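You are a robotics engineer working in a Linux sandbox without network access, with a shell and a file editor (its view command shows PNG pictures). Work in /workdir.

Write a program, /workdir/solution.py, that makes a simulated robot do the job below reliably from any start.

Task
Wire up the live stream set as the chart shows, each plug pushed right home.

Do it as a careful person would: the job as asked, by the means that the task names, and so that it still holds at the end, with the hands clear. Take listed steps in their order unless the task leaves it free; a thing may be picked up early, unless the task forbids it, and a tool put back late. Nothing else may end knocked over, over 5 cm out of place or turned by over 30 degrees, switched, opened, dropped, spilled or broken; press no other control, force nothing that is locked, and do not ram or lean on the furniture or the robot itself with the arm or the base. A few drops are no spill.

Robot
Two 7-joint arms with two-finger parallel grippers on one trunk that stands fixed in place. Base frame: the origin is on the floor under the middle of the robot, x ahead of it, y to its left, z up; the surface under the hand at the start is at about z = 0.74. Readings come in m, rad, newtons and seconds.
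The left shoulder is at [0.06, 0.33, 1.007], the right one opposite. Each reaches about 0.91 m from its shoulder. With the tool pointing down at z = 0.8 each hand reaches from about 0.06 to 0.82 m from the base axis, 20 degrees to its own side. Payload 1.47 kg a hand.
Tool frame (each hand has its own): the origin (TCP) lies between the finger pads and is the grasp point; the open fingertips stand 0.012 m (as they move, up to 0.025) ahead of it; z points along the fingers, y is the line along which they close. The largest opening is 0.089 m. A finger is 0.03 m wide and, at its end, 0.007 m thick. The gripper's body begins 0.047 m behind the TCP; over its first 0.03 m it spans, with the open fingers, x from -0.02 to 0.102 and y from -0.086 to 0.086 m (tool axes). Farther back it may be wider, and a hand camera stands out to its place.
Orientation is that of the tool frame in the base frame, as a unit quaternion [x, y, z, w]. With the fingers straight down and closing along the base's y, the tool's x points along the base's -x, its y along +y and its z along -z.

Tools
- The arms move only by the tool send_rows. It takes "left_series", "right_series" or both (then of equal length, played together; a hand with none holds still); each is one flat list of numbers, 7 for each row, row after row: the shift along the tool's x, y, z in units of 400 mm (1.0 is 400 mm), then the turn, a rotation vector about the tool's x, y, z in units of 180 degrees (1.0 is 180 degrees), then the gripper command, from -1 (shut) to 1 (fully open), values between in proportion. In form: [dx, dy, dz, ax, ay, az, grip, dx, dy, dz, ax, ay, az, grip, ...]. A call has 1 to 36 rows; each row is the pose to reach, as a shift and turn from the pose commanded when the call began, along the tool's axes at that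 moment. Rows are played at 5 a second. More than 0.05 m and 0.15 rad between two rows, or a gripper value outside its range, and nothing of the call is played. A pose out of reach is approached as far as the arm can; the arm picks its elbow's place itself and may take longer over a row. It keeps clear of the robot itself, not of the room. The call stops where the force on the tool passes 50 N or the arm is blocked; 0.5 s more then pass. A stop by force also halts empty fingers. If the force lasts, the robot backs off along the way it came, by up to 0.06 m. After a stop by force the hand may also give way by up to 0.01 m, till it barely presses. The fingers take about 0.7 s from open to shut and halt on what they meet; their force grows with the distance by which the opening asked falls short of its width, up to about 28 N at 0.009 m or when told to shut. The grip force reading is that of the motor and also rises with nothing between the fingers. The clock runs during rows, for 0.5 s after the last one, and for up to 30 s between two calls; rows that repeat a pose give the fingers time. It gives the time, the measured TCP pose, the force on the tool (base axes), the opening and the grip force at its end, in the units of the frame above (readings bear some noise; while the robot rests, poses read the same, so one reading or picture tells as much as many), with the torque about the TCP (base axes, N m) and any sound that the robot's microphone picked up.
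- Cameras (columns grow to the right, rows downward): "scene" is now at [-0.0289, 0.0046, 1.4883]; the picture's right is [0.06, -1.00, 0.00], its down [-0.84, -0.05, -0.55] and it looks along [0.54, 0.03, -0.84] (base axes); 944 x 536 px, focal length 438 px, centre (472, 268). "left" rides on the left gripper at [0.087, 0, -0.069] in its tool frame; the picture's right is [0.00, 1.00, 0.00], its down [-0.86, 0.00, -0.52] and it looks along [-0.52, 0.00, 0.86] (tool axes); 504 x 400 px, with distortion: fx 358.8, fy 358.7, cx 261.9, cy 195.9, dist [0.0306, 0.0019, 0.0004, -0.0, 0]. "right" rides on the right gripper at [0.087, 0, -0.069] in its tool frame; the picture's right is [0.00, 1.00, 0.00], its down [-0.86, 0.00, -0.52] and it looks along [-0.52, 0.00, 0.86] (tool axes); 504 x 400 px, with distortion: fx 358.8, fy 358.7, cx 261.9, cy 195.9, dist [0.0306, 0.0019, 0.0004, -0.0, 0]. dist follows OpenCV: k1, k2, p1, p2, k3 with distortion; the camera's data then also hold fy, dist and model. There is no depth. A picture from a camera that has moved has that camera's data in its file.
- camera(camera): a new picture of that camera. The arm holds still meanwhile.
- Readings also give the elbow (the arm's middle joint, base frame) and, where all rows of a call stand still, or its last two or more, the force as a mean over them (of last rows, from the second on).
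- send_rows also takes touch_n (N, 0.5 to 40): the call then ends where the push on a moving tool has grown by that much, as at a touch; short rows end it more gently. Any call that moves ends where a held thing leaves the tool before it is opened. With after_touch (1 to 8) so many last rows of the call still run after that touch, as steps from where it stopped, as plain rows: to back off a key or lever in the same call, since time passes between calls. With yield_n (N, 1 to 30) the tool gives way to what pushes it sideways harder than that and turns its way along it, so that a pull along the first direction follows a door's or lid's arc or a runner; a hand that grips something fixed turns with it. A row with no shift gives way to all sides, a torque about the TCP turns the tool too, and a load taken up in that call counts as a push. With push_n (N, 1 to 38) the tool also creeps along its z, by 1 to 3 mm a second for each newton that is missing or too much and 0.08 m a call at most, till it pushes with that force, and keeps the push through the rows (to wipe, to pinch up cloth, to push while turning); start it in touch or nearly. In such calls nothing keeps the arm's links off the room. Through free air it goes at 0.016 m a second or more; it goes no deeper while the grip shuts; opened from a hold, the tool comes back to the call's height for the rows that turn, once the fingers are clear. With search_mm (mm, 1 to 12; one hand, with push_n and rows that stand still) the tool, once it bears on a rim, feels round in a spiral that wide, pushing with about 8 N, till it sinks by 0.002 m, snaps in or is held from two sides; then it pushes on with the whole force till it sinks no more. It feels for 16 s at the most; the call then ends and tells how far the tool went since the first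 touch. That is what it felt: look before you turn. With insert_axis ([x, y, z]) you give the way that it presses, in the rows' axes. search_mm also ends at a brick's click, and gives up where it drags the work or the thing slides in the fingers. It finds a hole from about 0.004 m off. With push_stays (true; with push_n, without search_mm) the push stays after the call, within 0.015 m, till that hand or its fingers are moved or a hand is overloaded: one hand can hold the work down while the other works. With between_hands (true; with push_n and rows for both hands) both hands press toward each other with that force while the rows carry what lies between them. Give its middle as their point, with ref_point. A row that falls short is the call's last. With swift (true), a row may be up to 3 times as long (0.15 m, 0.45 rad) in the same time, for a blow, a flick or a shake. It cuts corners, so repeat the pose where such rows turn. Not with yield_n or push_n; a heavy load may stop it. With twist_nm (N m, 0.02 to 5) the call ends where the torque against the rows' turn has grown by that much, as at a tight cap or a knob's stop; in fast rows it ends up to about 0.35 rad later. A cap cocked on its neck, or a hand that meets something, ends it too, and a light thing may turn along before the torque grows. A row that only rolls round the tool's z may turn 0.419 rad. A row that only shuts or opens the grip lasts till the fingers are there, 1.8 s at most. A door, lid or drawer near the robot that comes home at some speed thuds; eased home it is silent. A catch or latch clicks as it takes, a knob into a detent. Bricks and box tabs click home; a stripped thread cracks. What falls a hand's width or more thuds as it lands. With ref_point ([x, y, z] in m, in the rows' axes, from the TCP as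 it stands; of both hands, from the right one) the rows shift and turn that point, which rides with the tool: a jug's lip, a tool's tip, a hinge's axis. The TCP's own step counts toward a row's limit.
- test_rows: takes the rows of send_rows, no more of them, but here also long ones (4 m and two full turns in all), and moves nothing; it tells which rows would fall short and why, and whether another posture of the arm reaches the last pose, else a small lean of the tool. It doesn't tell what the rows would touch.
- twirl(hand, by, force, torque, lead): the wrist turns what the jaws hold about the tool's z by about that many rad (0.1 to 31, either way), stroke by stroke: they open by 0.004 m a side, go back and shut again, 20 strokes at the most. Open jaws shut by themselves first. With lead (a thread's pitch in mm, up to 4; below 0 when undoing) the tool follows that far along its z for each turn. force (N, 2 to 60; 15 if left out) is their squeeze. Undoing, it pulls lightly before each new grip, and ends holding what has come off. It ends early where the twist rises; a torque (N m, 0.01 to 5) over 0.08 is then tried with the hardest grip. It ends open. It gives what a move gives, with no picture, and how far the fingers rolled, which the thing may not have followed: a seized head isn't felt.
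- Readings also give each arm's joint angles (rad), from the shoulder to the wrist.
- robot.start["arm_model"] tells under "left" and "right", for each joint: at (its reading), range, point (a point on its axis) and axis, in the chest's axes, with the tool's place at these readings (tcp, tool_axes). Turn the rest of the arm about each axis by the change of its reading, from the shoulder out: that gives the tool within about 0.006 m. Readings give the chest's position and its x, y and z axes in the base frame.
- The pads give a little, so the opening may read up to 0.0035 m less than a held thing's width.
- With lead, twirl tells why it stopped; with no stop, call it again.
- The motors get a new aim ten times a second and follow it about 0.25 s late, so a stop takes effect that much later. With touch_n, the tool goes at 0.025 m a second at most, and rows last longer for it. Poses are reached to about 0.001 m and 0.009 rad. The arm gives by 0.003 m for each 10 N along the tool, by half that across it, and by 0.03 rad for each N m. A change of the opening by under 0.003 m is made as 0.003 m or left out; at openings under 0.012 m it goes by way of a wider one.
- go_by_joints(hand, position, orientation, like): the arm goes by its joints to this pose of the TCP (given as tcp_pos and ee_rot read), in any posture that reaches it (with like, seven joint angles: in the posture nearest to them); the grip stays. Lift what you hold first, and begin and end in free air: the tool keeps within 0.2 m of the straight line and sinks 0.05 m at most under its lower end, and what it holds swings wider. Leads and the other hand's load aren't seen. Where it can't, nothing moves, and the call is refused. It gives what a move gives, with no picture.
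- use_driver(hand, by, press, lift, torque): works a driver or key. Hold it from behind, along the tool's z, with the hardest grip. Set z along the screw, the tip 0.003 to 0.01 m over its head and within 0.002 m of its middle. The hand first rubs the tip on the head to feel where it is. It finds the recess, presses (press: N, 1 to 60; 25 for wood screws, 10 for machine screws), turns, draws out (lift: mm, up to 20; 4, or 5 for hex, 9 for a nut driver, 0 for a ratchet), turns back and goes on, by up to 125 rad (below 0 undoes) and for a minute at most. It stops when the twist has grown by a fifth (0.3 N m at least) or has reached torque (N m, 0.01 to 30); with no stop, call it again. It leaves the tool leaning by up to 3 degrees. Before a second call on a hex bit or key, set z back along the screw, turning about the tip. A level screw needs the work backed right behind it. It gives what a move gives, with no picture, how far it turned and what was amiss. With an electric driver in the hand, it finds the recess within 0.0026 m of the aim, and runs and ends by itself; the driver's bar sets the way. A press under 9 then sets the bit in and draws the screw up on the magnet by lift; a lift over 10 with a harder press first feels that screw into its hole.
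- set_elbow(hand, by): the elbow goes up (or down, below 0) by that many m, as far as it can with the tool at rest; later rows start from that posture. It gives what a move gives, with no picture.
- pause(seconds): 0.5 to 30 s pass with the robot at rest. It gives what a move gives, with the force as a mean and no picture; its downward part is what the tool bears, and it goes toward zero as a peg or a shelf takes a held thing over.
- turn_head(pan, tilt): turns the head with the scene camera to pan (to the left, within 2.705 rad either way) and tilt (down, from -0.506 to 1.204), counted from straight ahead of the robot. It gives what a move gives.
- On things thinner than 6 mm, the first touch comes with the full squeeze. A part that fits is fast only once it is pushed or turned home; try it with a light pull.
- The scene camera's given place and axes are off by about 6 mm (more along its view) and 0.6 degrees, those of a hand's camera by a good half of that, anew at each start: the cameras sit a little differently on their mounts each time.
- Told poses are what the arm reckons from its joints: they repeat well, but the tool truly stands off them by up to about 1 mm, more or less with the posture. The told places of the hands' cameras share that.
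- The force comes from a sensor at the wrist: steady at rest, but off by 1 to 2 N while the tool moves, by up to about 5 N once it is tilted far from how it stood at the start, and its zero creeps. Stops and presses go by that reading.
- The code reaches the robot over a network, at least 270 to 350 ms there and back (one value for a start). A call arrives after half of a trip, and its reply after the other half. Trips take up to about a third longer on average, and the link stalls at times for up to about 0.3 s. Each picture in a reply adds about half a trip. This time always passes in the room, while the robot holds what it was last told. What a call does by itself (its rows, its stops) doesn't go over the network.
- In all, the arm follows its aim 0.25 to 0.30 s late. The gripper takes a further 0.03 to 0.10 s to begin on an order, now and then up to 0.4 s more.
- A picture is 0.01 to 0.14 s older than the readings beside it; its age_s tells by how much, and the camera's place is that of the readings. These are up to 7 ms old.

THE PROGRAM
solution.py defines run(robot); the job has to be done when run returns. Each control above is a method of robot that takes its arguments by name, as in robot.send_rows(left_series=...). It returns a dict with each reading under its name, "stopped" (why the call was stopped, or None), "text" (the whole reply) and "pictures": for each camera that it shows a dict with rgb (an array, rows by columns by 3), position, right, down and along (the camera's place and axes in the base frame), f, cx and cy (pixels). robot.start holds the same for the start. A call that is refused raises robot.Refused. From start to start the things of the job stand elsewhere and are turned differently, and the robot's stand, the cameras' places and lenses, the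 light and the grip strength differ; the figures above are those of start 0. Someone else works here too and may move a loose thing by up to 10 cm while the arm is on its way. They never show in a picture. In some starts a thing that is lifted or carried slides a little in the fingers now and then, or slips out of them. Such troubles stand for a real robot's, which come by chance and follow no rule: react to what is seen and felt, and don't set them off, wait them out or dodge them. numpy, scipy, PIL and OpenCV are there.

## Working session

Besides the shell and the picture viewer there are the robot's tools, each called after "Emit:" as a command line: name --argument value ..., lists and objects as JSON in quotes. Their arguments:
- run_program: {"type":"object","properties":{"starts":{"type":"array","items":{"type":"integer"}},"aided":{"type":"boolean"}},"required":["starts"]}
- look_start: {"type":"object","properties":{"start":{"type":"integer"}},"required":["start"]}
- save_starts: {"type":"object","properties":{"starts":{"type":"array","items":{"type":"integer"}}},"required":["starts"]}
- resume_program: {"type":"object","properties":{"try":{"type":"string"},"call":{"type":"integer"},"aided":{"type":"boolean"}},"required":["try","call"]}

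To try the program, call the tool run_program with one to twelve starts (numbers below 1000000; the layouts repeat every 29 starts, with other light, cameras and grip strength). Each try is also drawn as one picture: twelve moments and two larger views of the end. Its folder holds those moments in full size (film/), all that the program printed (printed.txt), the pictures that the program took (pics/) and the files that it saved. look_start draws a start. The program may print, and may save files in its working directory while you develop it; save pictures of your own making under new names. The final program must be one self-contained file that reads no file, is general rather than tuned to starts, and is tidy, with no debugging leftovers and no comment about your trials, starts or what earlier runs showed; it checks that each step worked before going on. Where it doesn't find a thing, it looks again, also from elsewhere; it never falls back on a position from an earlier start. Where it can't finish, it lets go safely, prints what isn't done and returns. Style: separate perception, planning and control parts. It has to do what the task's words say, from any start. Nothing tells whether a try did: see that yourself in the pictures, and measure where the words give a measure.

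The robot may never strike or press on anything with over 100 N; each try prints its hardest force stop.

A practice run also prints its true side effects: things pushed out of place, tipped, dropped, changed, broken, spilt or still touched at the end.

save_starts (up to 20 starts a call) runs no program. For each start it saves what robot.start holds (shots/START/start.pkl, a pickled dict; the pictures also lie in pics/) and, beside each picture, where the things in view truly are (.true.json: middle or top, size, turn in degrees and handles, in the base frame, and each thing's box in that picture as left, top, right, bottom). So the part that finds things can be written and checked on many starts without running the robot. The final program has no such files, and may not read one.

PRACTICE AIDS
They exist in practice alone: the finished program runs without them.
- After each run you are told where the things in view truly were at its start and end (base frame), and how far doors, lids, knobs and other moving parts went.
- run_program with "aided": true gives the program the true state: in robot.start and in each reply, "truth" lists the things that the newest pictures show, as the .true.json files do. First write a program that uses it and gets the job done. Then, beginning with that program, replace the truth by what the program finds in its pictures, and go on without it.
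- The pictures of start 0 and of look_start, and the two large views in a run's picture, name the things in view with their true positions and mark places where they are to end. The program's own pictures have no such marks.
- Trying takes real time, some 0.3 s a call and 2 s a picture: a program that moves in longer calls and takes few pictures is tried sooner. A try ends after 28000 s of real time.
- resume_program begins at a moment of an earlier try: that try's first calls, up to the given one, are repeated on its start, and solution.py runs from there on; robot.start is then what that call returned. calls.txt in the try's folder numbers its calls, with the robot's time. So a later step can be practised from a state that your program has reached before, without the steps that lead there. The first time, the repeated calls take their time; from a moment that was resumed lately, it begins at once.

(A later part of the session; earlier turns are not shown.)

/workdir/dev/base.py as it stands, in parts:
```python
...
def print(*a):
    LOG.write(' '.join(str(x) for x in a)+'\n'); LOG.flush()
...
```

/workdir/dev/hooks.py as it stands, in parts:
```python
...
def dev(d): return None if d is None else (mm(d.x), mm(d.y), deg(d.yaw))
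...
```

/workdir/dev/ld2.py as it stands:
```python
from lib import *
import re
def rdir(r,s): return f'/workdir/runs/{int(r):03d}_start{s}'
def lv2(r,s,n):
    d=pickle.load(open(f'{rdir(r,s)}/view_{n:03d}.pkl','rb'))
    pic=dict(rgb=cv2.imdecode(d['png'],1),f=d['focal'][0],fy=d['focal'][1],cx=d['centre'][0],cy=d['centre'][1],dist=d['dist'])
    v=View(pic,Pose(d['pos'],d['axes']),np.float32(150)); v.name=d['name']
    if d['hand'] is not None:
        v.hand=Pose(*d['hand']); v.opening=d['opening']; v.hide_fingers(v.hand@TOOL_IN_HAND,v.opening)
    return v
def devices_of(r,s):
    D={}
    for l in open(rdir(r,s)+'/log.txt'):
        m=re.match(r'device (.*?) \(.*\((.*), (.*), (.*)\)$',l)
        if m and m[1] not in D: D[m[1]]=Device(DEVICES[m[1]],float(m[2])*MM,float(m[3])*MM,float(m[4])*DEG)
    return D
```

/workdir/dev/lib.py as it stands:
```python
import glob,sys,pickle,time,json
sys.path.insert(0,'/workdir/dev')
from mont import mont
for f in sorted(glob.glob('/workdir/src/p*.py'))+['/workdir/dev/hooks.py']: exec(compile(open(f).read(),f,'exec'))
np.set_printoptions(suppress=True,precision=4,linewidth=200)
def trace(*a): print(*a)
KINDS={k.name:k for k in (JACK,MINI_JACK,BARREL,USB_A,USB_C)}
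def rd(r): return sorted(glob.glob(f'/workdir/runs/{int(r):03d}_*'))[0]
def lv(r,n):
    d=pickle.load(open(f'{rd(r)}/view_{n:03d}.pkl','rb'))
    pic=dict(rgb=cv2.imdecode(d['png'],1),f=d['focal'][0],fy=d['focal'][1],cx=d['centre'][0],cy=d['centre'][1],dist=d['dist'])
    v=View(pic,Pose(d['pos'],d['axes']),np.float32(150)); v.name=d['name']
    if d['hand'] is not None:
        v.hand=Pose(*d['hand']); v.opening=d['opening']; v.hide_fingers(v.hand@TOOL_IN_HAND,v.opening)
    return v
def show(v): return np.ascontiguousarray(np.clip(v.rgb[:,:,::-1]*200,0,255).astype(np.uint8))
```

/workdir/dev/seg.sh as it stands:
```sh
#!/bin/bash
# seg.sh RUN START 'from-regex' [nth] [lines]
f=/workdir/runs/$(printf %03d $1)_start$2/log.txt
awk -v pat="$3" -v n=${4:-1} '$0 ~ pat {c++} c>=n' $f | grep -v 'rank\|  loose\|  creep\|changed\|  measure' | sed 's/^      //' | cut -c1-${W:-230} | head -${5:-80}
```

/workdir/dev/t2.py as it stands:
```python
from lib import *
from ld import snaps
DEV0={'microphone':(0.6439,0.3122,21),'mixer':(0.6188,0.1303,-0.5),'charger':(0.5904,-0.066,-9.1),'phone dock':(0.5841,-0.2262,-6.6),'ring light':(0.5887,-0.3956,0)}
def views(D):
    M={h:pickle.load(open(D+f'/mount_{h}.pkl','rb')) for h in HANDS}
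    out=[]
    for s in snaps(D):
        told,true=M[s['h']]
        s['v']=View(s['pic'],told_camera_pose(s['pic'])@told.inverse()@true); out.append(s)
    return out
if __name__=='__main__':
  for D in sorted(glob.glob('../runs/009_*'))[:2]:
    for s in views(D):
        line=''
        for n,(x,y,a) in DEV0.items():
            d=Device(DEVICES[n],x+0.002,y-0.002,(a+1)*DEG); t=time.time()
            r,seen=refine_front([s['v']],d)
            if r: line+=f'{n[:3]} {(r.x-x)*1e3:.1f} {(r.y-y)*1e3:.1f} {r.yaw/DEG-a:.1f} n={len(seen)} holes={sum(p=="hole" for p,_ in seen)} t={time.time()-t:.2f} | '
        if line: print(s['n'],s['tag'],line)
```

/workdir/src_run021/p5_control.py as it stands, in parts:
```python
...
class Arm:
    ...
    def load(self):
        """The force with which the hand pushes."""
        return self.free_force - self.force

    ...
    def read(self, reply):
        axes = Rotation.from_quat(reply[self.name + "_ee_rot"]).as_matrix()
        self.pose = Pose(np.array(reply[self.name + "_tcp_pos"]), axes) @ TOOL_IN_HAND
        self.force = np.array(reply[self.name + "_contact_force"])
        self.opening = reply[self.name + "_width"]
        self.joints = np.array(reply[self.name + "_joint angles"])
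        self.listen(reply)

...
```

```bash
cd /workdir && cat > dev/hj.py <<'E'
import sys,glob,re
import numpy as np
for d in sorted(glob.glob(f'/workdir/runs/{int(sys.argv[1]):03d}_*')):
    L=open(d+'/log.txt').read().splitlines(); J={}
    wrong=0;tot=0
    for i,l in enumerate(L):
        m=re.match(r'      \. (\w) \S+ (\[.*?\]) .* J (\[.*?\])',l)
        if m: J[m[1]]=m[3]
        m2=re.match(r'      mended (\w)\w+ (\[.*?\]) (\[.*?\])',l)
        if m2: J[m2[1]]='M'+m2[3]
        if l.startswith('  width'):
            tot+=1; mm_=re.match(r'      \. (\w) \S+ (\[.*?\]) .* J (\[.*?\])',L[i-1]); j=eval(mm_[3])
            if abs(j[0])>1.5: wrong+=1; print('   WORK',mm_[1],mm_[2],j)
        if l.startswith('  hold'):
            h=re.search(r' (left|right) roll',l)[1][0]; js=[]
            for k in L[i+1:i+8]:
                m=re.match(r'      \. (\w) \S+ (\[.*?\]) .* J (\[.*?\])',k)
                if m and m[1]==h: js.append(m[3]+('SHORT' if 'out of reach' in k else ''))
            print(d.split('_')[-1][5:],h,l[7:].replace('lead to ','')[:22].ljust(22),re.search(r'cam \[.*?\]',l)[0].ljust(24),J[h],'->',*js[:2])
    print('  work wrong',wrong,'of',tot, 'mended', sum('mended' in l for l in L))
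E
python3 dev/hj.py 21
```

```text
10 r purple microphone OUT  cam [0.08 0.37 0.93]     M[-0.052 -0.709 -0.466  2.543 -0.309  1.264 -2.33 ] -> [1.1, 0.7, -0.4, 1.6, 2.8, 0.4, -2.8] [1.0, 1.3, -0.4, 0.8, 2.4, 0.2, -2.2]
   WORK r [542.9, -329.2, 767.3] [2.2, -0.7, -2.1, 2.1, -0.9, 0.8, -0.8]
   WORK r [510.6, -220.8, 765.7] [2.3, -0.7, -2.1, 2.2, -0.9, 0.8, -2.5]
10 r red charger SOUND righ cam [-0.9   0.12 -0.41]  [0.5, -1.0, -0.8, 2.5, -0.7, 1.5, -1.9] -> [1.9, -1.0, -1.8, 2.2, -1.0, 0.4, -2.4] [2.4, -1.1, -2.0, 1.8, -1.1, 0.4, -2.4]
10 r green mixer LIVE right cam [-0.21  0.42  0.88]  [-0.6, -0.6, 0.0, 2.6, 0.0, 1.2, -2.6] -> [-0.1, 0.4, 0.4, 2.1, 1.8, 0.8, -2.8] [0.1, 0.8, 0.3, 1.6, 1.7, 0.7, -2.7]
10 l blue phone dock POWER  cam [-0.21 -0.42  0.88]  [-0.9, -0.7, 0.3, 2.6, 0.2, 1.2, -2.8] -> [-0.1, 0.7, 0.8, 1.8, 1.9, 0.4, -3.0] [0.2, 1.1, 0.6, 1.2, 1.5, 0.4, -2.6]
10 l green phone dock AUDIO cam [-0.   -0.34  0.94]  [-1.0, -0.7, 0.3, 2.6, 0.2, 1.2, -2.8] -> [-0.2, 0.9, 0.9, 1.7, 1.0, 0.6, -2.1] [0.2, 1.3, 0.7, 0.9, 0.7, 0.8, -1.8]
  work wrong 2 of 17 mended 4
13 r purple mixer MIC right cam [-0.9   0.12 -0.41]  [-0.4, -0.6, -0.2, 2.6, -0.1, 1.2, -2.5] -> [0.3, 0.6, 0.4, 1.8, -0.2, 0.1, -2.4] [0.5, 1.2, 0.4, 0.9, -0.2, 0.4, -2.5]
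13 r red mixer POWER right  cam [0.08 0.37 0.93]     [-0.3, -0.6, -0.2, 2.6, -0.1, 1.2, -2.5] -> [0.4, 0.6, 0.1, 1.8, 2.4, 0.5, -2.8] [0.5, 1.0, 0.1, 1.2, 2.2, 0.4, -2.6]
13 r red mixer POWER right  cam [0.75 0.19 0.63]     [-0.3, -0.7, -0.3, 2.6, -0.2, 1.2, -2.5] -> [0.1, 0.6, 0.3, 1.7, 1.3, 0.5, -1.2] [0.3, 1.1, 0.2, 1.0, 1.0, 0.6, -0.9]
13 l yellow charger LAMP le cam [-1.  0.  0.]        [-0.2, -0.7, -0.3, 2.6, -0.2, 1.2, -2.4] -> [2.4, -1.2, -1.8, 1.7, -0.7, 0.8, -2.5] [3.0, -1.4, -1.9, 1.0, -0.6, 1.0, -2.6]
   WORK l [631.7, 70.8, 766.7] [2.9, -1.1, -2.1, 1.5, -1.0, 1.1, -1.5]
   WORK l [617.5, 101.1, 768.1] [2.7, -1.2, -1.9, 1.6, -1.3, 1.3, -1.2]
13 r green mixer LIVE right cam [0.75 0.19 0.63]     [-0.7, -0.6, 0.1, 2.6, 0.0, 1.2, -2.7] -> [-0.2, 0.7, 0.7, 1.7, 0.9, 0.3, -1.1] [0.2, 1.2, 0.5, 1.0, 0.6, 0.5, -0.7]
  work wrong 2 of 13 mended 2
   WORK l [606.2, 366.0, 766.7] [2.1, -1.0, -2.0, 1.8, -1.1, 1.1, -3.0]
   WORK l [569.8, 270.0, 766.8] [2.2, -1.2, -1.8, 2.0, -1.3, 1.2, -3.0]
   WORK l [564.8, 320.9, 766.2] [2.1, -1.0, -1.9, 2.0, -1.1, 1.0, -2.3]
16 l blue phone dock POWER  cam [-1.  0.  0.]        [0.6, -1.1, -0.8, 2.5, -0.7, 1.6, -1.9] -> [2.4, -1.2, -1.8, 1.7, -0.7, 0.8, -2.5] [3.0, -1.4, -1.9, 0.9, -0.7, 1.0, -2.6]
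16 l green phone dock AUDIO cam [-0.   -0.57  0.82]  [0.6, -1.1, -0.9, 2.5, -0.7, 1.5, -1.9] -> [2.5, -1.1, -1.9, 1.7, -0.1, 0.7, -1.4] [3.0, -1.4, -2.1, 0.9, -0.1, 1.0, -1.4]
16 l green phone dock AUDIO cam [ 0.28 -0.26  0.93]  [0.6, -1.1, -0.8, 2.5, -0.7, 1.6, -1.9] -> [2.3, -1.3, -1.8, 2.0, 0.2, 0.1, -1.4] [2.8, -1.4, -2.0, 1.3, 0.2, 0.3, -1.4]
16 l green phone dock AUDIO cam [ 0.28 -0.26  0.93]  [0.6, -1.1, -0.8, 2.5, -0.7, 1.5, -1.9] -> [2.3, -1.3, -1.8, 1.9, 0.2, 0.2, -1.4] [2.8, -1.4, -2.0, 1.3, 0.2, 0.4, -1.4]
   WORK l [617.9, 27.3, 767.8] [2.9, -1.4, -1.7, 1.4, -1.5, 1.5, -1.2]
16 r blue charger PHONE rig cam [-0.82  0.56 -0.14]  [-0.5, -0.6, -0.1, 2.6, -0.1, 1.2, -2.6] -> [2.4, -0.8, -1.9, 2.3, 0.2, -0.3, -2.8] [2.9, -1.0, -2.3, 1.8, 0.1, -0.2, -2.7]
  work wrong 4 of 15 mended 2
   WORK l [556.3, 135.3, 766.5] [2.6, -0.9, -2.1, 1.9, -1.0, 1.0, -2.2]
18 r green mixer LIVE right cam [0.28 0.26 0.93]     [-0.8, -0.6, 0.2, 2.6, 0.1, 1.2, -2.7] -> [-0.4, 0.6, 0.8, 2.0, 1.8, 0.5, -2.4] [-0.0, 1.0, 0.7, 1.5, 1.5, 0.4, -2.2]
18 l blue phone dock POWER  cam [-1.  0.  0.]        [0.5, -1.0, -0.8, 2.5, -0.7, 1.5, -1.9] -> [2.6, -1.0, -1.9, 1.9, -0.5, 0.6, -2.4] [3.0, -1.2, -2.0, 1.3, -0.5, 0.7, -2.5]
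   WORK l [525.3, 257.1, 766.5] [2.2, -0.7, -2.0, 2.2, -0.9, 0.8, -2.4]
   WORK l [568.6, 207.6, 766.7] [2.5, -0.7, -2.2, 2.0, -0.8, 0.8, -2.4]
   WORK l [580.8, 308.4, 766.7] [2.2, -0.9, -2.0, 2.0, -1.0, 1.0, -1.8]
   WORK l [519.5, 327.2, 766.8] [2.0, -0.9, -1.9, 2.2, -1.1, 1.0, -1.7]
  work wrong 5 of 10 mended 1
30 l blue phone dock POWER  cam [-1.  0.  0.]        [0.6, -1.1, -0.8, 2.5, -0.7, 1.5, -1.9] -> [2.7, -1.1, -1.9, 1.7, -0.6, 0.6, -2.4] [3.1, -1.6, -1.6, 1.0, -1.0, 1.0, -2.4]SHORT
30 l blue phone dock POWER  cam [-1.  0.  0.]        [0.8, -1.3, -0.9, 2.5, -0.9, 1.8, -1.7] -> [2.6, -1.4, -1.6, 1.6, -1.1, 0.9, -2.2] [3.1, -1.5, -1.6, 1.0, -1.0, 1.0, -2.4]SHORT
30 l blue phone dock POWER  cam [ 0.28 -0.26  0.93]  [0.8, -1.3, -0.9, 2.5, -0.9, 1.8, -1.7] -> [2.6, -1.3, -1.9, 2.0, -0.5, -0.1, -0.8] [2.9, -1.6, -1.9, 1.3, -0.4, 0.2, -0.9]
30 l blue phone dock POWER  cam [ 0.28 -0.26  0.93]  [0.8, -1.3, -0.9, 2.5, -0.9, 1.8, -1.7] -> [2.6, -1.4, -1.9, 1.9, -0.5, -0.1, -0.8] [3.0, -1.6, -1.8, 1.2, -0.4, 0.2, -1.0]
30 l blue phone dock POWER  cam [ 0.75 -0.19  0.63]  [0.8, -1.3, -0.9, 2.5, -0.9, 1.8, -1.7] -> [2.7, -1.0, -2.1, 1.8, -0.2, 0.1, -0.2] [3.1, -1.6, -1.7, 1.0, -1.0, 0.6, 0.0]
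30 l yellow charger LAMP le cam [-1.  0.  0.]        M[-0.051 -0.714 -0.464  2.55  -0.311  1.267 -2.323] -> [2.5, -1.2, -1.8, 1.7, -0.7, 0.8, -2.5] [3.0, -1.4, -1.9, 0.9, -0.7, 1.0, -2.6]
   WORK r [490.5, -335.8, 767.1] [2.2, -0.4, -2.3, 2.4, -0.6, 0.6, -1.4]
   WORK l [604.0, 320.9, 767.4] [2.2, -1.1, -1.9, 1.8, -1.2, 1.1, -3.0]
30 r purple mixer MIC right cam [-0.9   0.12 -0.41]  [0.3, -0.9, -0.7, 2.5, -0.5, 1.4, -2.1] -> [0.5, 0.6, 0.1, 1.8, 0.5, 0.2, -3.0] [0.6, 1.1, 0.1, 1.0, 0.2, 0.4, -2.7]
   WORK l [659.5, 403.5, 766.8] [2.2, -1.1, -2.0, 1.6, -1.1, 1.2, -2.4]
   WORK l [606.0, 92.1, 769.0] [2.9, -0.8, -2.3, 1.8, -1.0, 0.9, -1.9]
30 r red charger SOUND righ cam [-0.95  0.14 -0.28]  M[-0.058 -0.714 -0.471  2.557 -0.309  1.248 -2.33 ] -> [2.2, -1.1, -1.9, 2.1, -0.3, 0.3, -3.0] [2.6, -1.4, -1.9, 1.5, -0.6, 0.4, -2.8]
   WORK l [616.6, 54.4, 773.2] [2.8, -1.2, -2.0, 1.5, -1.1, 1.2, -1.1]
  work wrong 5 of 15 mended 3
   WORK l [457.7, 274.3, 766.2] [2.0, -0.6, -1.9, 2.4, -0.9, 0.7, -1.7]
   WORK r [454.1, -467.8, 767.0] [1.6, -0.6, -1.9, 2.4, -0.9, 0.8, -2.4]
   WORK r [503.7, -372.8, 766.8] [1.9, -0.6, -2.0, 2.3, -0.9, 0.8, -2.7]
33 l green mixer LIVE left  cam [-0.9  -0.12 -0.41]  [0.5, -1.0, -0.8, 2.5, -0.7, 1.5, -2.0] -> [1.8, -0.7, -1.7, 2.5, -0.9, 0.2, -2.3] [2.4, -0.8, -2.1, 2.1, -1.0, 0.1, -2.2]
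33 r red mixer POWER right  cam [-0.99  0.03 -0.14]  [-0.8, -0.6, 0.1, 2.6, 0.1, 1.2, -2.7] -> [-0.2, 0.4, 0.6, 1.9, 0.2, 0.6, -3.0] [0.1, 0.9, 0.4, 1.3, 0.0, 0.8, -2.8]
   WORK r [522.4, -309.3, 766.5] [2.0, -0.9, -1.9, 2.2, -1.1, 0.9, -2.3]
33 l blue phone dock POWER  cam [-0.82 -0.56 -0.14]  [0.1, -0.8, -0.6, 2.5, -0.4, 1.3, -2.2] -> [1.2, 0.6, -0.6, 2.1, -0.6, -0.6, -1.0] [0.8, 0.9, -0.2, 1.5, -0.9, -0.4, -0.8]
   WORK r [541.5, -203.1, 767.0] [2.4, -0.7, -2.1, 2.1, -0.9, 0.8, -2.3]
   WORK r [518.3, -110.4, 770.1] [2.5, -1.2, -1.8, 2.0, -1.3, 1.2, -2.4]
  work wrong 6 of 19 mended 2
34 r purple mixer MIC right cam [-0.82  0.21 -0.53]  [-0.6, -0.6, 0.0, 2.6, 0.0, 1.2, -2.6] -> [0.1, 0.7, 0.6, 2.0, -0.1, -0.3, -2.6] [0.3, 1.1, 0.5, 1.3, -0.1, -0.1, -2.7]
   WORK r [571.0, -322.0, 766.5] [2.1, -0.9, -2.0, 2.0, -1.0, 1.0, -1.7]
   WORK r [615.1, -255.1, 766.4] [2.4, -1.0, -2.0, 1.8, -1.1, 1.1, -2.4]
34 l blue phone dock POWER  cam [-0.82 -0.56 -0.14]  [-0.4, -0.6, -0.2, 2.6, -0.1, 1.2, -2.5] -> [2.5, -1.4, -1.7, 1.9, -2.1, 0.5, -0.9] [2.9, -1.5, -1.8, 1.4, -2.0, 0.5, -1.2]
   WORK r [611.2, -32.5, 766.9] [2.9, -1.3, -1.9, 1.4, -1.2, 1.3, -2.8]
  work wrong 3 of 20 mended 4
37 r purple microphone OUT  cam [-0.82  0.21 -0.53]  [-1.0, -0.7, 0.3, 2.6, 0.2, 1.2, -2.8] -> [-2.4, -0.7, 3.1, 1.8, -0.6, -0.4, -1.8] [-2.3, -1.3, 2.2, 0.6, -1.6, -0.6, 0.1]SHORT
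  work wrong 0 of 12 mended 4
```

```bash
cd /workdir && python3 - <<'E'
import pickle,glob,pprint
f=sorted(glob.glob('shots/*/start.pkl'))[0]
s=pickle.load(open(f,'rb'))
pprint.pprint(s['arm_model'],width=200,compact=True)
E
cat dev/x3.py; cat dev/t18.py
```

```text
{'left': {'at': [1.06273, -0.37315, -0.38258, 2.08148, -0.13823, 1.4104, -2.41554],
          'axis': [[0.0, 0.0, -1.0], [0.8737, 0.4865, 0.0], [0.1773, -0.3184, -0.9312], [0.6414, 0.7551, -0.1361], [-0.7379, 0.6556, 0.1602], [0.6642, 0.7476, 0.0], [0.0004, -0.0003, 1.0]],
          'point': [[0.06, 0.33, 0.0], [0.06, 0.33, 0.0], [0.008, 0.4233, 0.2728], [0.0472, 0.3932, 0.2906], [0.3163, 0.1685, 0.3115], [0.3163, 0.1685, 0.3115], [0.373, 0.118, 0.2145]],
          'range': [[-3.05433, 3.05433], [-2.02458, 2.05949], [-3.05433, 3.05433], [-0.05236, 3.15905], [-3.05433, 3.05433], [-1.65806, 3.10669], [-3.05433, 3.05433]],
          'slides': [False, False, False, False, False, False, False],
          'tcp': [0.373, 0.1181, 0.0647],
          'tool_axes': [[-1.0, 0.0003, 0.0004], [0.0003, 1.0, 0.0003], [-0.0004, 0.0003, -1.0]]},
 'right': {'at': [1.43885, -0.50981, -0.85067, 2.09893, -0.38135, 1.40813, -2.41938],
           'axis': [[0.0, 0.0, 1.0], [-0.9913, 0.1316, 0.0], [-0.0642, -0.4838, 0.8728], [-0.5673, 0.7373, 0.3669], [0.7415, 0.6511, -0.1619], [-0.6599, 0.7514, -0.0004], [0.0003, -0.0003, -1.0]],
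           'point': [[0.06, -0.33, 0.0], [0.06, -0.33, 0.0], [0.0412, -0.4717, 0.2557], [0.0843, -0.447, 0.2726], [0.366, -0.2379, 0.2882], [0.366, -0.2379, 0.2882], [0.4231, -0.1878, 0.1912]],
           'range': [[-3.05433, 3.05433], [-2.02458, 2.05949], [-3.05433, 3.05433], [-0.05236, 3.15905], [-3.05433, 3.05433], [-1.65806, 3.10669], [-3.05433, 3.05433]],
           'slides': [False, False, False, False, False, False, False],
           'tcp': [0.4232, -0.1879, 0.0414],
           'tool_axes': [[-1.0, 0.0016, -0.0003], [0.0016, 1.0, -0.0003], [0.0003, -0.0003, -1.0]]}}


GENTLE = Effort((5.0,), 1.0, 2 * MM)
def run(robot):
    job = Job(robot)
    job.prepare()
    for link in (CHART[4], CHART[8], CHART[9]):
        for _ in range(3):
            if link not in job.gaps:
                job.step([link])
    job.stand_clear()
    print(job.gaps, job.felt_home)
from ld2 import *
from itertools import islice
todo=[(8,'left'),(8,'right'),(9,'right'),(2,'left'),(2,'right'),(3,'left'),(1,'left'),(7,'right')]
DD={s:devices_of(17,s) for s in (0,1,2,3,4,5,7,8)}
for i,ph in todo:
    link=CHART[i]; print(link,ph)
    for s,D in DD.items():
        d=D[link.device]; seat=d.seat(link.label); hh='left' if ph=='right' else 'right'
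        g=socket_grasp(link.kind,seat,0.0)
        roll=float(sys.argv[1])*SIDE[hh]*link.kind.is_round
        base=seat.nudged([0,0,0,roll,0,0])
        pts=np.vstack([g.hand_at(p).to_outer(hand_points(round(link.kind.width,3))) for p in [base.ahead(-0.008),base.ahead(0.002)]])
        T=KDTree(pts); nb=[o for o in D.values() if o is not d]; R=[]
        for cost,pose in pressing_poses(hh,d,link.label):
            if not within_reach(hh,pose): continue
            q=pose.to_outer(hand_points(0.0))
            if not(q[:,2].min()>TABLE_Z+0.055 and q[:,0].max()<d.x+d.kind.depth and d.distance(q+6*MM*UP)>4.5*MM and clearance(pose,0.0,nb)>0.012): continue
            R.append((T.query(q,distance_upper_bound=0.08)[0].min(),cost,pose))
        if not R: print('  ',s,'NONE'); continue
        mx=max(r[0] for r in R)
        room,c,p=min(R,key=lambda r:r[1]+100*(r[0]<min(0.02,mx))); hp=p.to_outer(hand_points(0.0)); hp=hp[hand_points(0.0)[:,2]<0]; low=hp[hp[:,2].argmin()]
        print('  ',s,mm(seat.pos[:2]),deg(seat.yaw),'preach',within_reach(ph,g.hand_at(seat.ahead(0.008))),within_reach(ph,g.hand_at(base.ahead(0.008))),len(R),'max',mm(mx),'spot',mm(d.frame.to_inner(low)[:2]),'off',mm(d.frame.to_inner(low)[1]+d.kind.socket(link.label).offset),'z',np.round(p.axes[:,2],2),'cam',np.round(-p.axes[:,0],2),'room',mm(room))
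```

```bash
cd /workdir && W=215 dev/seg.sh 21 16 'NEXT green lead to phone dock' 1 400 | grep -v '^view\|  gap fit' | awk '/^NEXT/{c++} c<=2' | grep -n '' | sed -n '12,62p'; grep -n 'SETBACK\|^NEXT\|^inspect' runs/021_start16/log.txt | cut -c1-160 | head -60
```

```text
12:  held 0.55 [0.3, 0.2, -0.0] [-0.0, 0.3, 0.1]
13:. r 520.5 [678.5, -111.9, 847.2] [6.1, -0.1, 0.1] err [1.0, 0.1, 0.2] 0.3 F [-0.2, 0.4, -0.1] w 12.0 J [-0.1, 0.9, 0.7, 1.3, -0.5, 1.2, -2.6] 
14:  sight (728.9, -80.3, 6.0) (729.6, -79.9, 8.0)
15:  held 0.57 [-0.6, -0.0, -0.0] [0.0, 2.1, 0.0]
16:. r 523.7 [685.8, -62.4, 794.7] [8.1, -0.7, 0.1] err [-0.5, -0.4, 0.0] 0.4 F [-0.3, 0.3, 0.1] w 12.0 J [0.1, 1.0, 0.6, 1.1, -0.6, 1.1, -2.6] 
17:  held 0.57 [-0.1, -0.1, -0.0] [-0.0, 1.0, 0.1]
18:  touch [0.0, 0.0] depth 2.7 at [-11.3, 0.8, -0.3]
19:. r 532.0 [701.5, -59.4, 794.5] [8.0, 0.2, 0.1] err [-2.3, 0.8, -0.1] 0.6 F [-5.3, 1.8, 2.0] w 12.0 J [0.1, 1.1, 0.6, 1.0, -0.5, 1.2, -2.7] 
20:  watch creep [-0.9, 8.5] (728.8, -71.5, 8.0) felt 5.1 seen None snap False
21:. r 533.6 [701.5, -59.4, 794.5] [7.8, 0.1, 0.7] err [0.0, 0.0, 0.0] 0.6 F [1.1, 3.1, -0.6] w 12.0 J [0.1, 1.1, 0.6, 1.0, -0.5, 1.2, -2.7] 
22:test right [714.1, -56.7, 793.4] [7.8, -0.3, 20.2] every row is in reach
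23:test left [752.9, -9.3, 817.4] [90.0, 55.0, -0.0] every row is in reach
24:  hold green lead to phone dock AUDIO left roll 0.45 spot [31.0, 47.0] z [0.   0.82 0.57] cam [-0.   -0.57  0.82] room 20.2
25:. r 536.8 [702.7, -68.5, 792.2] [7.7, 0.2, 26.1] err [-0.1, -0.2, -0.0] 0.3 F [0.9, 1.4, -2.3] w 12.0 J [-0.2, 1.1, 0.8, 1.2, -0.3, 1.0, -2.9] 
26:. l 541.0 [652.9, 60.6, 890.4] [90.5, 54.9, 0.4] err [1.6, -0.0, -1.3] 0.3 F [-0.2, 0.4, 0.4] w 0.0 J [2.5, -1.1, -1.9, 1.7, -0.1, 0.7, -1.4] 
27:. l 547.2 [753.5, -9.2, 853.1] [90.5, 54.9, 0.4] err [-0.5, -0.6, 0.4] 0.3 F [-0.4, 0.2, 0.5] w 0.0 J [3.0, -1.4, -2.1, 0.9, -0.1, 1.0, -1.4] 
28:  steady touch True [0.2, 0.5, -1.6]
29:. l 551.3 [753.8, -7.1, 828.6] [89.7, 55.1, -0.1] err [-2.3, -0.6, 3.3] 0.5 F [-2.9, 1.8, 5.3] w 0.0 J [3.0, -1.4, -2.1, 0.8, -0.1, 0.9, -1.5] 
30:. l 552.8 [754.2, -4.5, 824.9] [89.7, 55.3, -0.3] err [-3.4, -1.3, 5.5] 0.7 F [-4.3, 1.5, 6.8] w 0.0 J [3.0, -1.4, -2.1, 0.8, -0.1, 0.9, -1.5] 
31:. l 554.2 [755.3, -2.5, 822.0] [89.6, 55.4, -0.4] err [-5.6, -2.6, 7.2] 0.8 F [-6.3, 4.9, 11.5] w 0.0 J [3.0, -1.5, -2.1, 0.8, -0.1, 0.9, -1.5] 
32:. l 556.1 [755.3, -2.5, 822.1] [89.4, 55.6, -0.3] err [-0.1, -0.0, 0.1] 0.3 F [0.2, 0.6, 1.2] w 0.0 J [3.0, -1.5, -2.1, 0.8, -0.1, 1.0, -1.5] 
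33:. l 557.6 [755.4, -2.8, 842.3] [89.2, 55.6, -0.6] err [-0.4, -0.1, -0.1] 0.3 F [-0.6, 0.6, 0.4] w 0.0 J [3.0, -1.4, -2.0, 0.8, -0.1, 1.0, -1.5] 
34:. l 563.1 [299.6, 499.9, 977.9] [64.9, 0.2, -0.3] err [-0.3, 0.3, -2.1] 0.4 F [0.1, 0.3, 0.6] w 0.0 J [0.6, -1.1, -0.8, 2.5, -0.7, 1.6, -1.9] 
35:. l 566.0 [298.7, 499.8, 978.0] [65.0, 0.2, -0.4] err [-0.5, 0.8, 0.1] 0.1 F [0.0, 0.4, 0.5] w 88.8 J [0.6, -1.1, -0.8, 2.5, -0.7, 1.6, -1.9] 
36:. r 568.1 [701.1, -59.5, 794.6] [7.7, 0.3, 0.4] err [-0.4, -0.0, 0.1] 0.4 F [-1.0, 0.8, 0.4] w 12.0 J [0.1, 1.1, 0.6, 1.0, -0.5, 1.2, -2.7] 
37:. r 573.7 [704.9, -58.1, 795.0] [7.8, 0.6, 0.3] err [-1.9, 1.3, 0.4] 0.4 F [-4.4, 2.5, 1.0] w 12.0 J [0.1, 1.1, 0.5, 0.9, -0.5, 1.2, -2.7] 
38:  watch creep [1.1, 9.5] (730.7, -70.4, 8.0) felt 3.7 seen None snap False
39:. r 579.9 [709.0, -57.1, 794.4] [7.8, 0.5, 0.4] err [-1.8, 0.4, -0.5] 0.5 F [-4.4, 1.1, -0.3] w 12.0 J [0.2, 1.1, 0.5, 0.9, -0.5, 1.2, -2.7] 
40:  watch creep [4.9, 10.7] (734.6, -69.2, 8.0) felt 3.5 seen None snap False
41:. r 586.1 [714.0, -57.8, 794.2] [7.9, 0.5, 0.0] err [-0.9, -0.9, -0.5] 0.3 F [-2.7, 0.9, -1.7] w 12.0 J [0.3, 1.1, 0.3, 0.8, -0.3, 1.2, -2.8] 
42:  watch creep False None felt -1.4 seen None snap False
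43:. r 590.6 [717.1, -54.8, 793.8] [7.8, 0.4, -7.7] err [-2.0, 2.1, -0.4] 7.8 F [-2.5, 1.8, -1.5] w 12.0 J [0.4, 1.3, 0.1, 0.5, -0.2, 1.4, -2.8] [('right hand out of reach, approached as far as the arm can', 'row 14 (r
44:  watch creep False None felt -4.9 seen None snap False
45:. r 592.4 [717.1, -54.8, 793.8] [7.8, 0.4, -7.7] err [0.0, 0.0, 0.0] 0.0 F [-2.5, 1.6, -1.2] w 12.0 J [0.4, 1.3, 0.1, 0.5, -0.2, 1.4, -2.8] 
46:. r 594.1 [718.9, -54.3, 793.8] [7.7, -0.0, -7.9] err [1.9, 0.2, 0.0] 0.5 F [0.0, 0.1, -0.3] w 23.6 J [0.4, 1.3, 0.1, 0.4, -0.2, 1.4, -2.8] 
47:. r 595.4 [716.7, -55.0, 820.2] [7.7, 0.1, -7.9] err [-0.2, 3.4, -26.6] 0.4 F [-0.4, 0.3, -0.5] w 23.6 J [0.4, 1.3, 0.1, 0.4, -0.2, 1.5, -2.8] [('right hand out of reach, approached as far as the arm can', 'row 2 (r
48:. r 597.3 [701.7, -49.8, 847.2] [8.3, 0.1, 0.0] err [0.2, -0.2, 0.2] 0.3 F [-0.3, 0.3, 0.2] w 88.8 J [0.4, 1.0, -0.1, 0.9, 0.0, 1.3, -2.9] 
49:inspect green lead to phone dock AUDIO (734.6, -69.2, 8.0) None
50:. r 599.7 [686.3, -11.3, 846.9] [7.9, -0.3, -0.0] err [0.3, 0.1, -0.1] 0.4 F [-0.2, 0.1, 0.0] w 88.8 J [0.5, 1.0, -0.0, 0.9, 0.0, 1.3, -2.8] 
51:inspect green lead to phone dock AUDIO (734.6, -69.2, 8.0) (743.4, -77.4, 5.7)
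52:test right [728.7, -50.8, 793.6] [5.7, 0.0, -11.2] right hand would fall short: row 2 (row 2: the arm is stretched; short by 0.004 m and 0.157 rad; no clear posture reaches the last pose from here; it does with the 
53:test right [725.2, -51.2, 793.4] [7.2, -7.8, -11.3] every row is in reach
54:. r 603.9 [712.5, -56.7, 818.9] [5.6, -7.8, 0.1] err [-0.7, -0.4, 0.2] 0.2 F [-0.1, 0.3, 0.1] w 24.0 J [0.4, 0.9, -0.1, 1.2, 0.0, 0.9, -2.8] 
55:. r 606.2 [714.0, -55.5, 793.5] [5.6, -7.8, 0.1] err [0.9, 0.6, -0.4] 0.2 F [0.1, 0.2, 0.3] w 24.0 J [0.4, 0.9, -0.1, 1.2, 0.0, 0.9, -2.8] 
56:. r 608.0 [713.7, -56.3, 793.5] [5.5, -7.8, -0.0] err [0.5, -0.1, -0.3] 0.3 F [-1.0, -1.6, 0.1] w 12.0 J [0.4, 0.9, -0.1, 1.2, 0.0, 0.9, -2.8] 
57:  width 12.0 z -0.3
58:. r 614.2 [718.6, -53.1, 793.5] [6.0, -7.6, 0.3] err [-3.0, 5.1, 0.2] 0.6 F [-6.2, 1.8, 2.0] w 12.0 J [0.4, 1.0, -0.0, 1.1, -0.0, 0.9, -2.8] 
59:  watch creep [1.9, 3.8] (745.3, -73.6, 5.7) felt 1.2 seen 2.3 snap False
60:. r 616.0 [718.7, -53.0, 793.5] [5.7, -7.5, 0.3] err [0.1, 0.1, -0.0] 0.3 F [-0.5, -0.8, 0.2] w 12.0 J [0.4, 1.0, -0.0, 1.1, -0.0, 0.9, -2.8] 
61:test right [728.2, -58.0, 792.5] [2.9, -7.5, 20.4] every row is in reach
62:test left [765.6, -6.8, 813.8] [137.3, 67.7, 25.5] every row is in reach
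51:NEXT purple lead to microphone OUT
112:NEXT purple lead to mixer MIC
171:NEXT red lead to mixer POWER
245:NEXT yellow lead to ring light POWER
271:SETBACK ['yellow lead to ring light POWER'] the plug had to be laid out first
293:NEXT yellow lead to ring light POWER
345:NEXT yellow lead to charger LAMP
365:SETBACK ['yellow lead to charger LAMP'] the plug had to be laid out first
385:NEXT blue lead to phone dock POWER
473:NEXT green lead to phone dock AUDIO
546:inspect green lead to phone dock AUDIO (734.6, -69.2, 8.0) None
549:inspect green lead to phone dock AUDIO (734.6, -69.2, 8.0) (743.4, -77.4, 5.7)
587:SETBACK [] the push was stopped
595:inspect green lead to phone dock AUDIO (745.3, -73.6, 5.7) (748.5, -71.9, 2.5)
670:NEXT yellow lead to charger LAMP
732:NEXT blue lead to charger PHONE
758:SETBACK ['blue lead to charger PHONE'] the plug had to be laid out first
777:NEXT blue lead to charger PHONE
867:NEXT red lead to charger SOUND
911:NEXT green lead to mixer LIVE
960:inspect purple lead to microphone OUT (674.9, 468.5, -2.1) (674.7, 468.5, -1.9)
964:inspect purple lead to mixer MIC (695.5, 292.5, 5.7) (694.8, 292.2, 5.9)
968:inspect red lead to mixer POWER (694.8, 292.2, 5.9) (694.6, 292.5, 5.8)
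972:inspect green lead to mixer LIVE (694.6, 292.5, 5.8) (694.6, 292.4, 5.9)
976:inspect red lead to charger SOUND (694.2, 83.2, 1.0) (694.4, 83.6, 0.8)
980:inspect blue lead to charger PHONE (694.4, 83.6, 0.8) (694.4, 83.7, 0.8)
984:inspect yellow lead to charger LAMP (694.4, 83.7, 0.8) (694.2, 83.6, 0.8)
989:inspect green lead to phone dock AUDIO (745.3, -48.4, -10.7) (745.7, -48.1, -10.6)
993:inspect blue lead to phone dock POWER (745.7, -48.1, -10.6) (745.7, -48.5, -10.4)
997:inspect yellow lead to ring light POWER (685.3, -248.7, -0.3) (685.0, -249.2, 0.3)
```

```bash
cd /workdir && ls shots | tr '\n' ' '; ls shots/0 shots/0/pics; python3 -c "
import json,glob
t=json.load(open(glob.glob('shots/0/pics/*scene.true.json')[0]))
print(json.dumps(t)[:1800])
import pickle
d=pickle.load(open('dev/devs.pkl','rb')) ; print(type(d), len(d), list(d.items())[:1] if isinstance(d,dict) else d[:1])
"; nproc
```

```text
0 1 10 11 12 13 14 15 16 17 18 19 2 20 21 22 23 24 25 26 27 28 29 3 4 5 58 6 7 8 87 9 shots/0:
pics
start.pkl

shots/0/pics:
000_left.json
000_left.png
000_left.true.json
000_right.json
000_right.png
000_right.true.json
000_scene.json
000_scene.png
000_scene.true.json
{"time_s": 0.0, "things": [{"name": "purple lead", "centre": [0.385, 0.347, 0.743], "corners": [[0.356, 0.407, 0.742], [0.318, 0.333, 0.742], [0.446, 0.261, 0.747], [0.49, 0.359, 0.747]], "top_z": 0.748, "box": [271, 240, 357, 319]}, {"name": "purple plug", "centre": [0.523, 0.345, 0.747], "size": [0.015, 0.015, 0.076], "yaw": -114.0, "tilt": 90, "foot_top_z": [0.74, 0.755], "box": [312, 215, 337, 242]}, {"name": "purple plug", "centre": [0.479, 0.246, 0.747], "size": [0.015, 0.015, 0.076], "yaw": -114.0, "tilt": 90, "foot_top_z": [0.74, 0.755], "box": [356, 234, 379, 262]}, {"name": "red lead", "centre":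 [0.406, 0.059, 0.743], "corners": [[0.478, 0.142, 0.745], [0.337, 0.074, 0.746], [0.364, 0.003, 0.743], [0.511, 0.039, 0.745]], "top_z": 0.746, "box": [417, 241, 488, 318]}, {"name": "red plug", "centre": [0.497, 0.149, 0.745], "size": [0.014, 0.01, 0.044], "yaw": -70.0, "tilt": 90, "foot_top_z": [0.74, 0.749], "box": [411, 235, 420, 252]}, {"name": "red plug", "centre": [0.533, 0.047, 0.745], "size": [0.018, 0.01, 0.051], "yaw": -70.0, "tilt": 90, "foot_top_z": [0.74, 0.75], "box": [460, 222, 472, 242]}, {"name": "green lead", "centre": [0.324, 0.01, 0.743], "corners": [[0.41, 0.079, 0.746], [0.254, 0.03, 0.741], [0.272, -0.037, 0.742], [0.427, -0.028, 0.746]], "top_z": 0.746, "box": [445, 277, 509, 364]}, {"name": "green plug", "centre": [0.433, 0.083, 0.746], "size": [0.012, 0.012, 0.052], "yaw": -80.0, "tilt": 90, "foot_top_z": [0.74, 0.752], "box": [441, 260, 448, 283]}, {"name": "green plug", "centre": [0.451, -0.024, 0.746], "size": [0.012, 0.012, 0.052], "yaw": -81.0, "tilt": 90, "foot_top_z": [0.74, 0.752], "box": [495, 256, 503, 278]}, {"name": "blue lead", "centre": [0.291, -0.108, 0.741], "corners": [[0.247, -0.055, 0.74], [0.226, -0.137, 0.738], [0.378, -0
<class 'dict'> 145 [((0, 'microphone'), (0.2528916597366333, np.float64(0.6605858641313783), np.float64(0.32555404274625604), np.float64(0.3490658503988659)))]
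2
```

```bash
cd /workdir && python3 -c "
import json,glob
t=json.load(open('shots/5/pics/000_scene.true.json'))
for x in t['things']:
    if 'lead' not in x['name'] and 'plug' not in x['name']: print(json.dumps(x)[:400])
"; grep -l 'true.json' dev/*.py; sed -n 1,30p dev/t6.py
```

```text
{"name": "phone dock", "centre": [0.75, -0.19, 0.844], "size": [0.11, 0.12, 0.207], "yaw": -90.0, "tilt": 0, "foot_top_z": [0.74, 0.947], "box": [485, 205, 522, 224]}
dev/t14.py
from lib import *
from t2 import views
P0={'purple':([0.523,0.345,0.7475],-24,JACK,6),'red':([0.497,0.149,0.745],20,USB_C,13),'yellow':([0.44,-0.417,0.7465],-3,BARREL,20),'blue':([0.414,-0.072,0.745],-9,USB_A,27),'green':([0.451,-0.024,0.746],9,MINI_JACK,34)}
def pose0(c):
    cen,yaw,k,n=P0[c]; tot=k.length+k.pin_length+SLEEVE_LENGTH
    return Pose(np.array(cen)+heading(yaw*DEG)*(tot/2-k.pin_length),turn(yaw*DEG))
if __name__=='__main__':
  ims=[]
  for D in sorted(glob.glob('../runs/009_*')):
    S={s['n']:s for s in views(D)}
    for c,(cen,yaw,k,n) in P0.items():
        v=S[n]['v']; p=pose0(c); T=table_colour(v,p.pos,(0.15,0.15))
        a,b=np.meshgrid(np.linspace(-k.length+4e-3,-4e-3,12),np.linspace(-4e-3,4e-3,8))
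        col=v.sample(v.rgb,p.to_outer(np.stack([a,b,a*0+0.003],-1))).reshape(-1,3)/T
        print(D[-2:],c,T.round(),np.median(col,0).round(2),(np.median(col,0)/np.median(col,0).max()).round(2))
        if D.endswith(('t0','87')):
          for m in (n,n+2):
            v=S[m]['v']
            if m==n: u,w=v.project(p.to_outer([-0.015,0,0])).astype(int)
            else: u,w=262,280
            ims.append(v.picture['rgb'][max(w-95,0):w+95,u-40:u+40][::-1,::-1,::-1])
  ims=[np.clip(i*1.3,0,255).astype(np.uint8) for i in ims]
  mont(ims,'../v/a.png',10,2.2)
```

```bash
cd /workdir && python3 -c "
import json,glob,pickle,numpy as np
d=pickle.load(open('dev/devs.pkl','rb'))
for s in range(29):
    print(s,[(round(float(d[s,n][1])*1000),round(float(d[s,n][2])*1000),round(float(d[s,n][3])*57.3)) for n in ('microphone','mixer','charger','phone dock','ring light')])
"; ls runs/021_start34 | grep -v pkl; cd dev; python3 -c "
from ld2 import *
for s in (30,33,34,37,10,13,16,18): print(s,s%29,[dev(d) for d in devices_of(21,s).values()])"
```

```text
0 [(661, 326, 20), (634, 140, 0), (605, -61, -10), (599, -225, -10), (602, -394, 0)]
1 [(677, -25, -10), (716, 176, 10), (677, -25, -10), (679, -2, -10), (685, -330, 0)]
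2 [(713, 322, 10), (727, 143, -10), (697, -62, 0), (660, -222, 0), (697, -399, 10)]
3 [(619, 316, -10), (587, 135, 0), (631, -64, 0), (629, -86, 0), (580, -391, -10)]
4 [(645, 272, 30), (642, 96, -10), (632, -114, 0), (598, -284, 0), (620, -453, 0)]
5 [(718, -7, -20), (712, 185, 10), (718, -7, -20), (724, 14, -20), (690, -335, 0)]
6 [(670, 419, 0), (655, 211, -10), (658, 42, 0), (658, 65, 0), (646, -284, 0)]
7 [(705, 40, 0), (688, 295, 0), (705, 40, 0), (705, 18, 0), (705, -5, 0)]
8 [(685, 326, 0), (667, 141, 0), (717, -57, 0), (715, -79, 0), (646, -365, 0)]
9 [(604, -8, 0), (622, 152, -10), (606, -7, -10), (608, 18, -10), (598, -346, 0)]
10 [(684, 327, 10), (660, 97, -10), (699, -67, 10), (678, -237, 0), (654, -407, 10)]
11 [(610, 477, 10), (608, 290, 10), (604, 93, 0), (604, 116, 0), (575, -241, -10)]
12 [(688, 475, 0), (714, 286, 10), (713, 93, -10), (707, 71, -20), (685, -240, 0)]
13 [(670, -10, -10), (713, 198, 0), (671, -7, -10), (674, 15, -10), (677, -345, 10)]
14 [(729, -62, 0), (710, 145, 0), (731, -61, 0), (731, -83, 0), (715, -397, 0)]
15 [(680, 314, -10), (703, 134, -10), (690, -64, 0), (690, -86, 0), (690, -395, 0)]
16 [(675, 469, 0), (693, 292, 10), (693, 87, 0), (693, 62, 0), (693, 40, 0)]
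17 [(659, 303, 10), (609, 123, 0), (618, -87, 0), (604, -252, 0), (604, -408, 0)]
18 [(654, 352, 20), (645, 189, 0), (632, -14, 10), (633, -176, 10), (638, -351, 0)]
19 [(695, -52, 0), (694, 113, -10), (695, -52, 0), (695, -75, 0), (697, -379, 0)]
20 [(635, 279, 10), (635, 117, 0), (647, -81, 0), (646, -103, 0), (640, -410, 0)]
21 [(670, 396, 10), (638, 237, 0), (682, 40, 0), (682, 60, 0), (631, -288, 0)]
22 [(675, -67, -10), (707, 118, 0), (675, -67, -10), (679, -45, -10), (675, -67, -10)]
23 [(648, 461, 10), (646, 277, 0), (672, 74, 10), (668, 95, 10), (635, -238, 0)]
24 [(670, 400, 0), (647, 222, 0), (692, 20, 0), (653, -148, 10), (645, -307, 0)]
25 [(835, 8, 0), (630, 146, -10), (612, -19, -10), (838, 46, 0), (622, -336, 0)]
26 [(690, -3, 0), (713, 196, 10), (690, -3, 0), (690, -25, 0), (678, -334, 0)]
27 [(678, 420, 10), (646, 240, 0), (658, 42, 0), (658, 65, 0), (648, -302, 0)]
28 [(703, -68, 0), (674, 138, -10), (703, -68, 0), (703, -45, 0), (679, -395, 10)]
calls.txt
film
film.png
log.txt
pics
printed.txt
solution.py
30 1 [(736.1, 356.4, 3.4), (712.9, 178.9, 9.4), (673.9, -21.5, -6.2), (678.4, -178.5, -0.4), (680.4, -348.9, -4.3)]
33 4 [(626.1, 265.5, 28.9), (618.7, 93.0, -8.7), (607.4, -115.2, 1.4), (571.8, -282.7, -3.0), (592.2, -448.7, -0.9)]
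34 5 [(723.3, 357.6, 11.9), (709.0, 179.1, 10.3), (714.9, -13.1, -16.7), (689.2, -190.0, 0.1), (689.1, -344.9, 0.1)]
37 8 [(676.1, 310.9, -2.7), (657.6, 126.9, 1.8), (709.2, -66.4, -0.7), (649.7, -235.9, 2.1), (640.3, -395.4, -0.1)]
10 10 [(674.6, 321.5, 9.2), (654.3, 137.2, -5.9), (683.9, -68.7, 5.9), (663.2, -235.8, 2.2), (638.2, -404.0, 2.9)]
13 13 [(688.1, 367.0, 16.0), (711.5, 192.7, 2.3), (670.0, -10.8, -6.7), (699.7, -173.9, -1.8), (676.1, -345.3, -8.0)]
16 16 [(674.1, 468.4, -1.8), (691.6, 292.3, 5.4), (690.2, 84.9, -0.0), (725.8, -79.3, 6.2), (684.8, -249.2, 0.3)]
18 18 [(648.6, 338.6, 17.8), (638.8, 180.4, -2.1), (625.7, -18.8, 6.3), (624.6, -175.4, 6.1), (631.2, -347.9, 0.2)]
```

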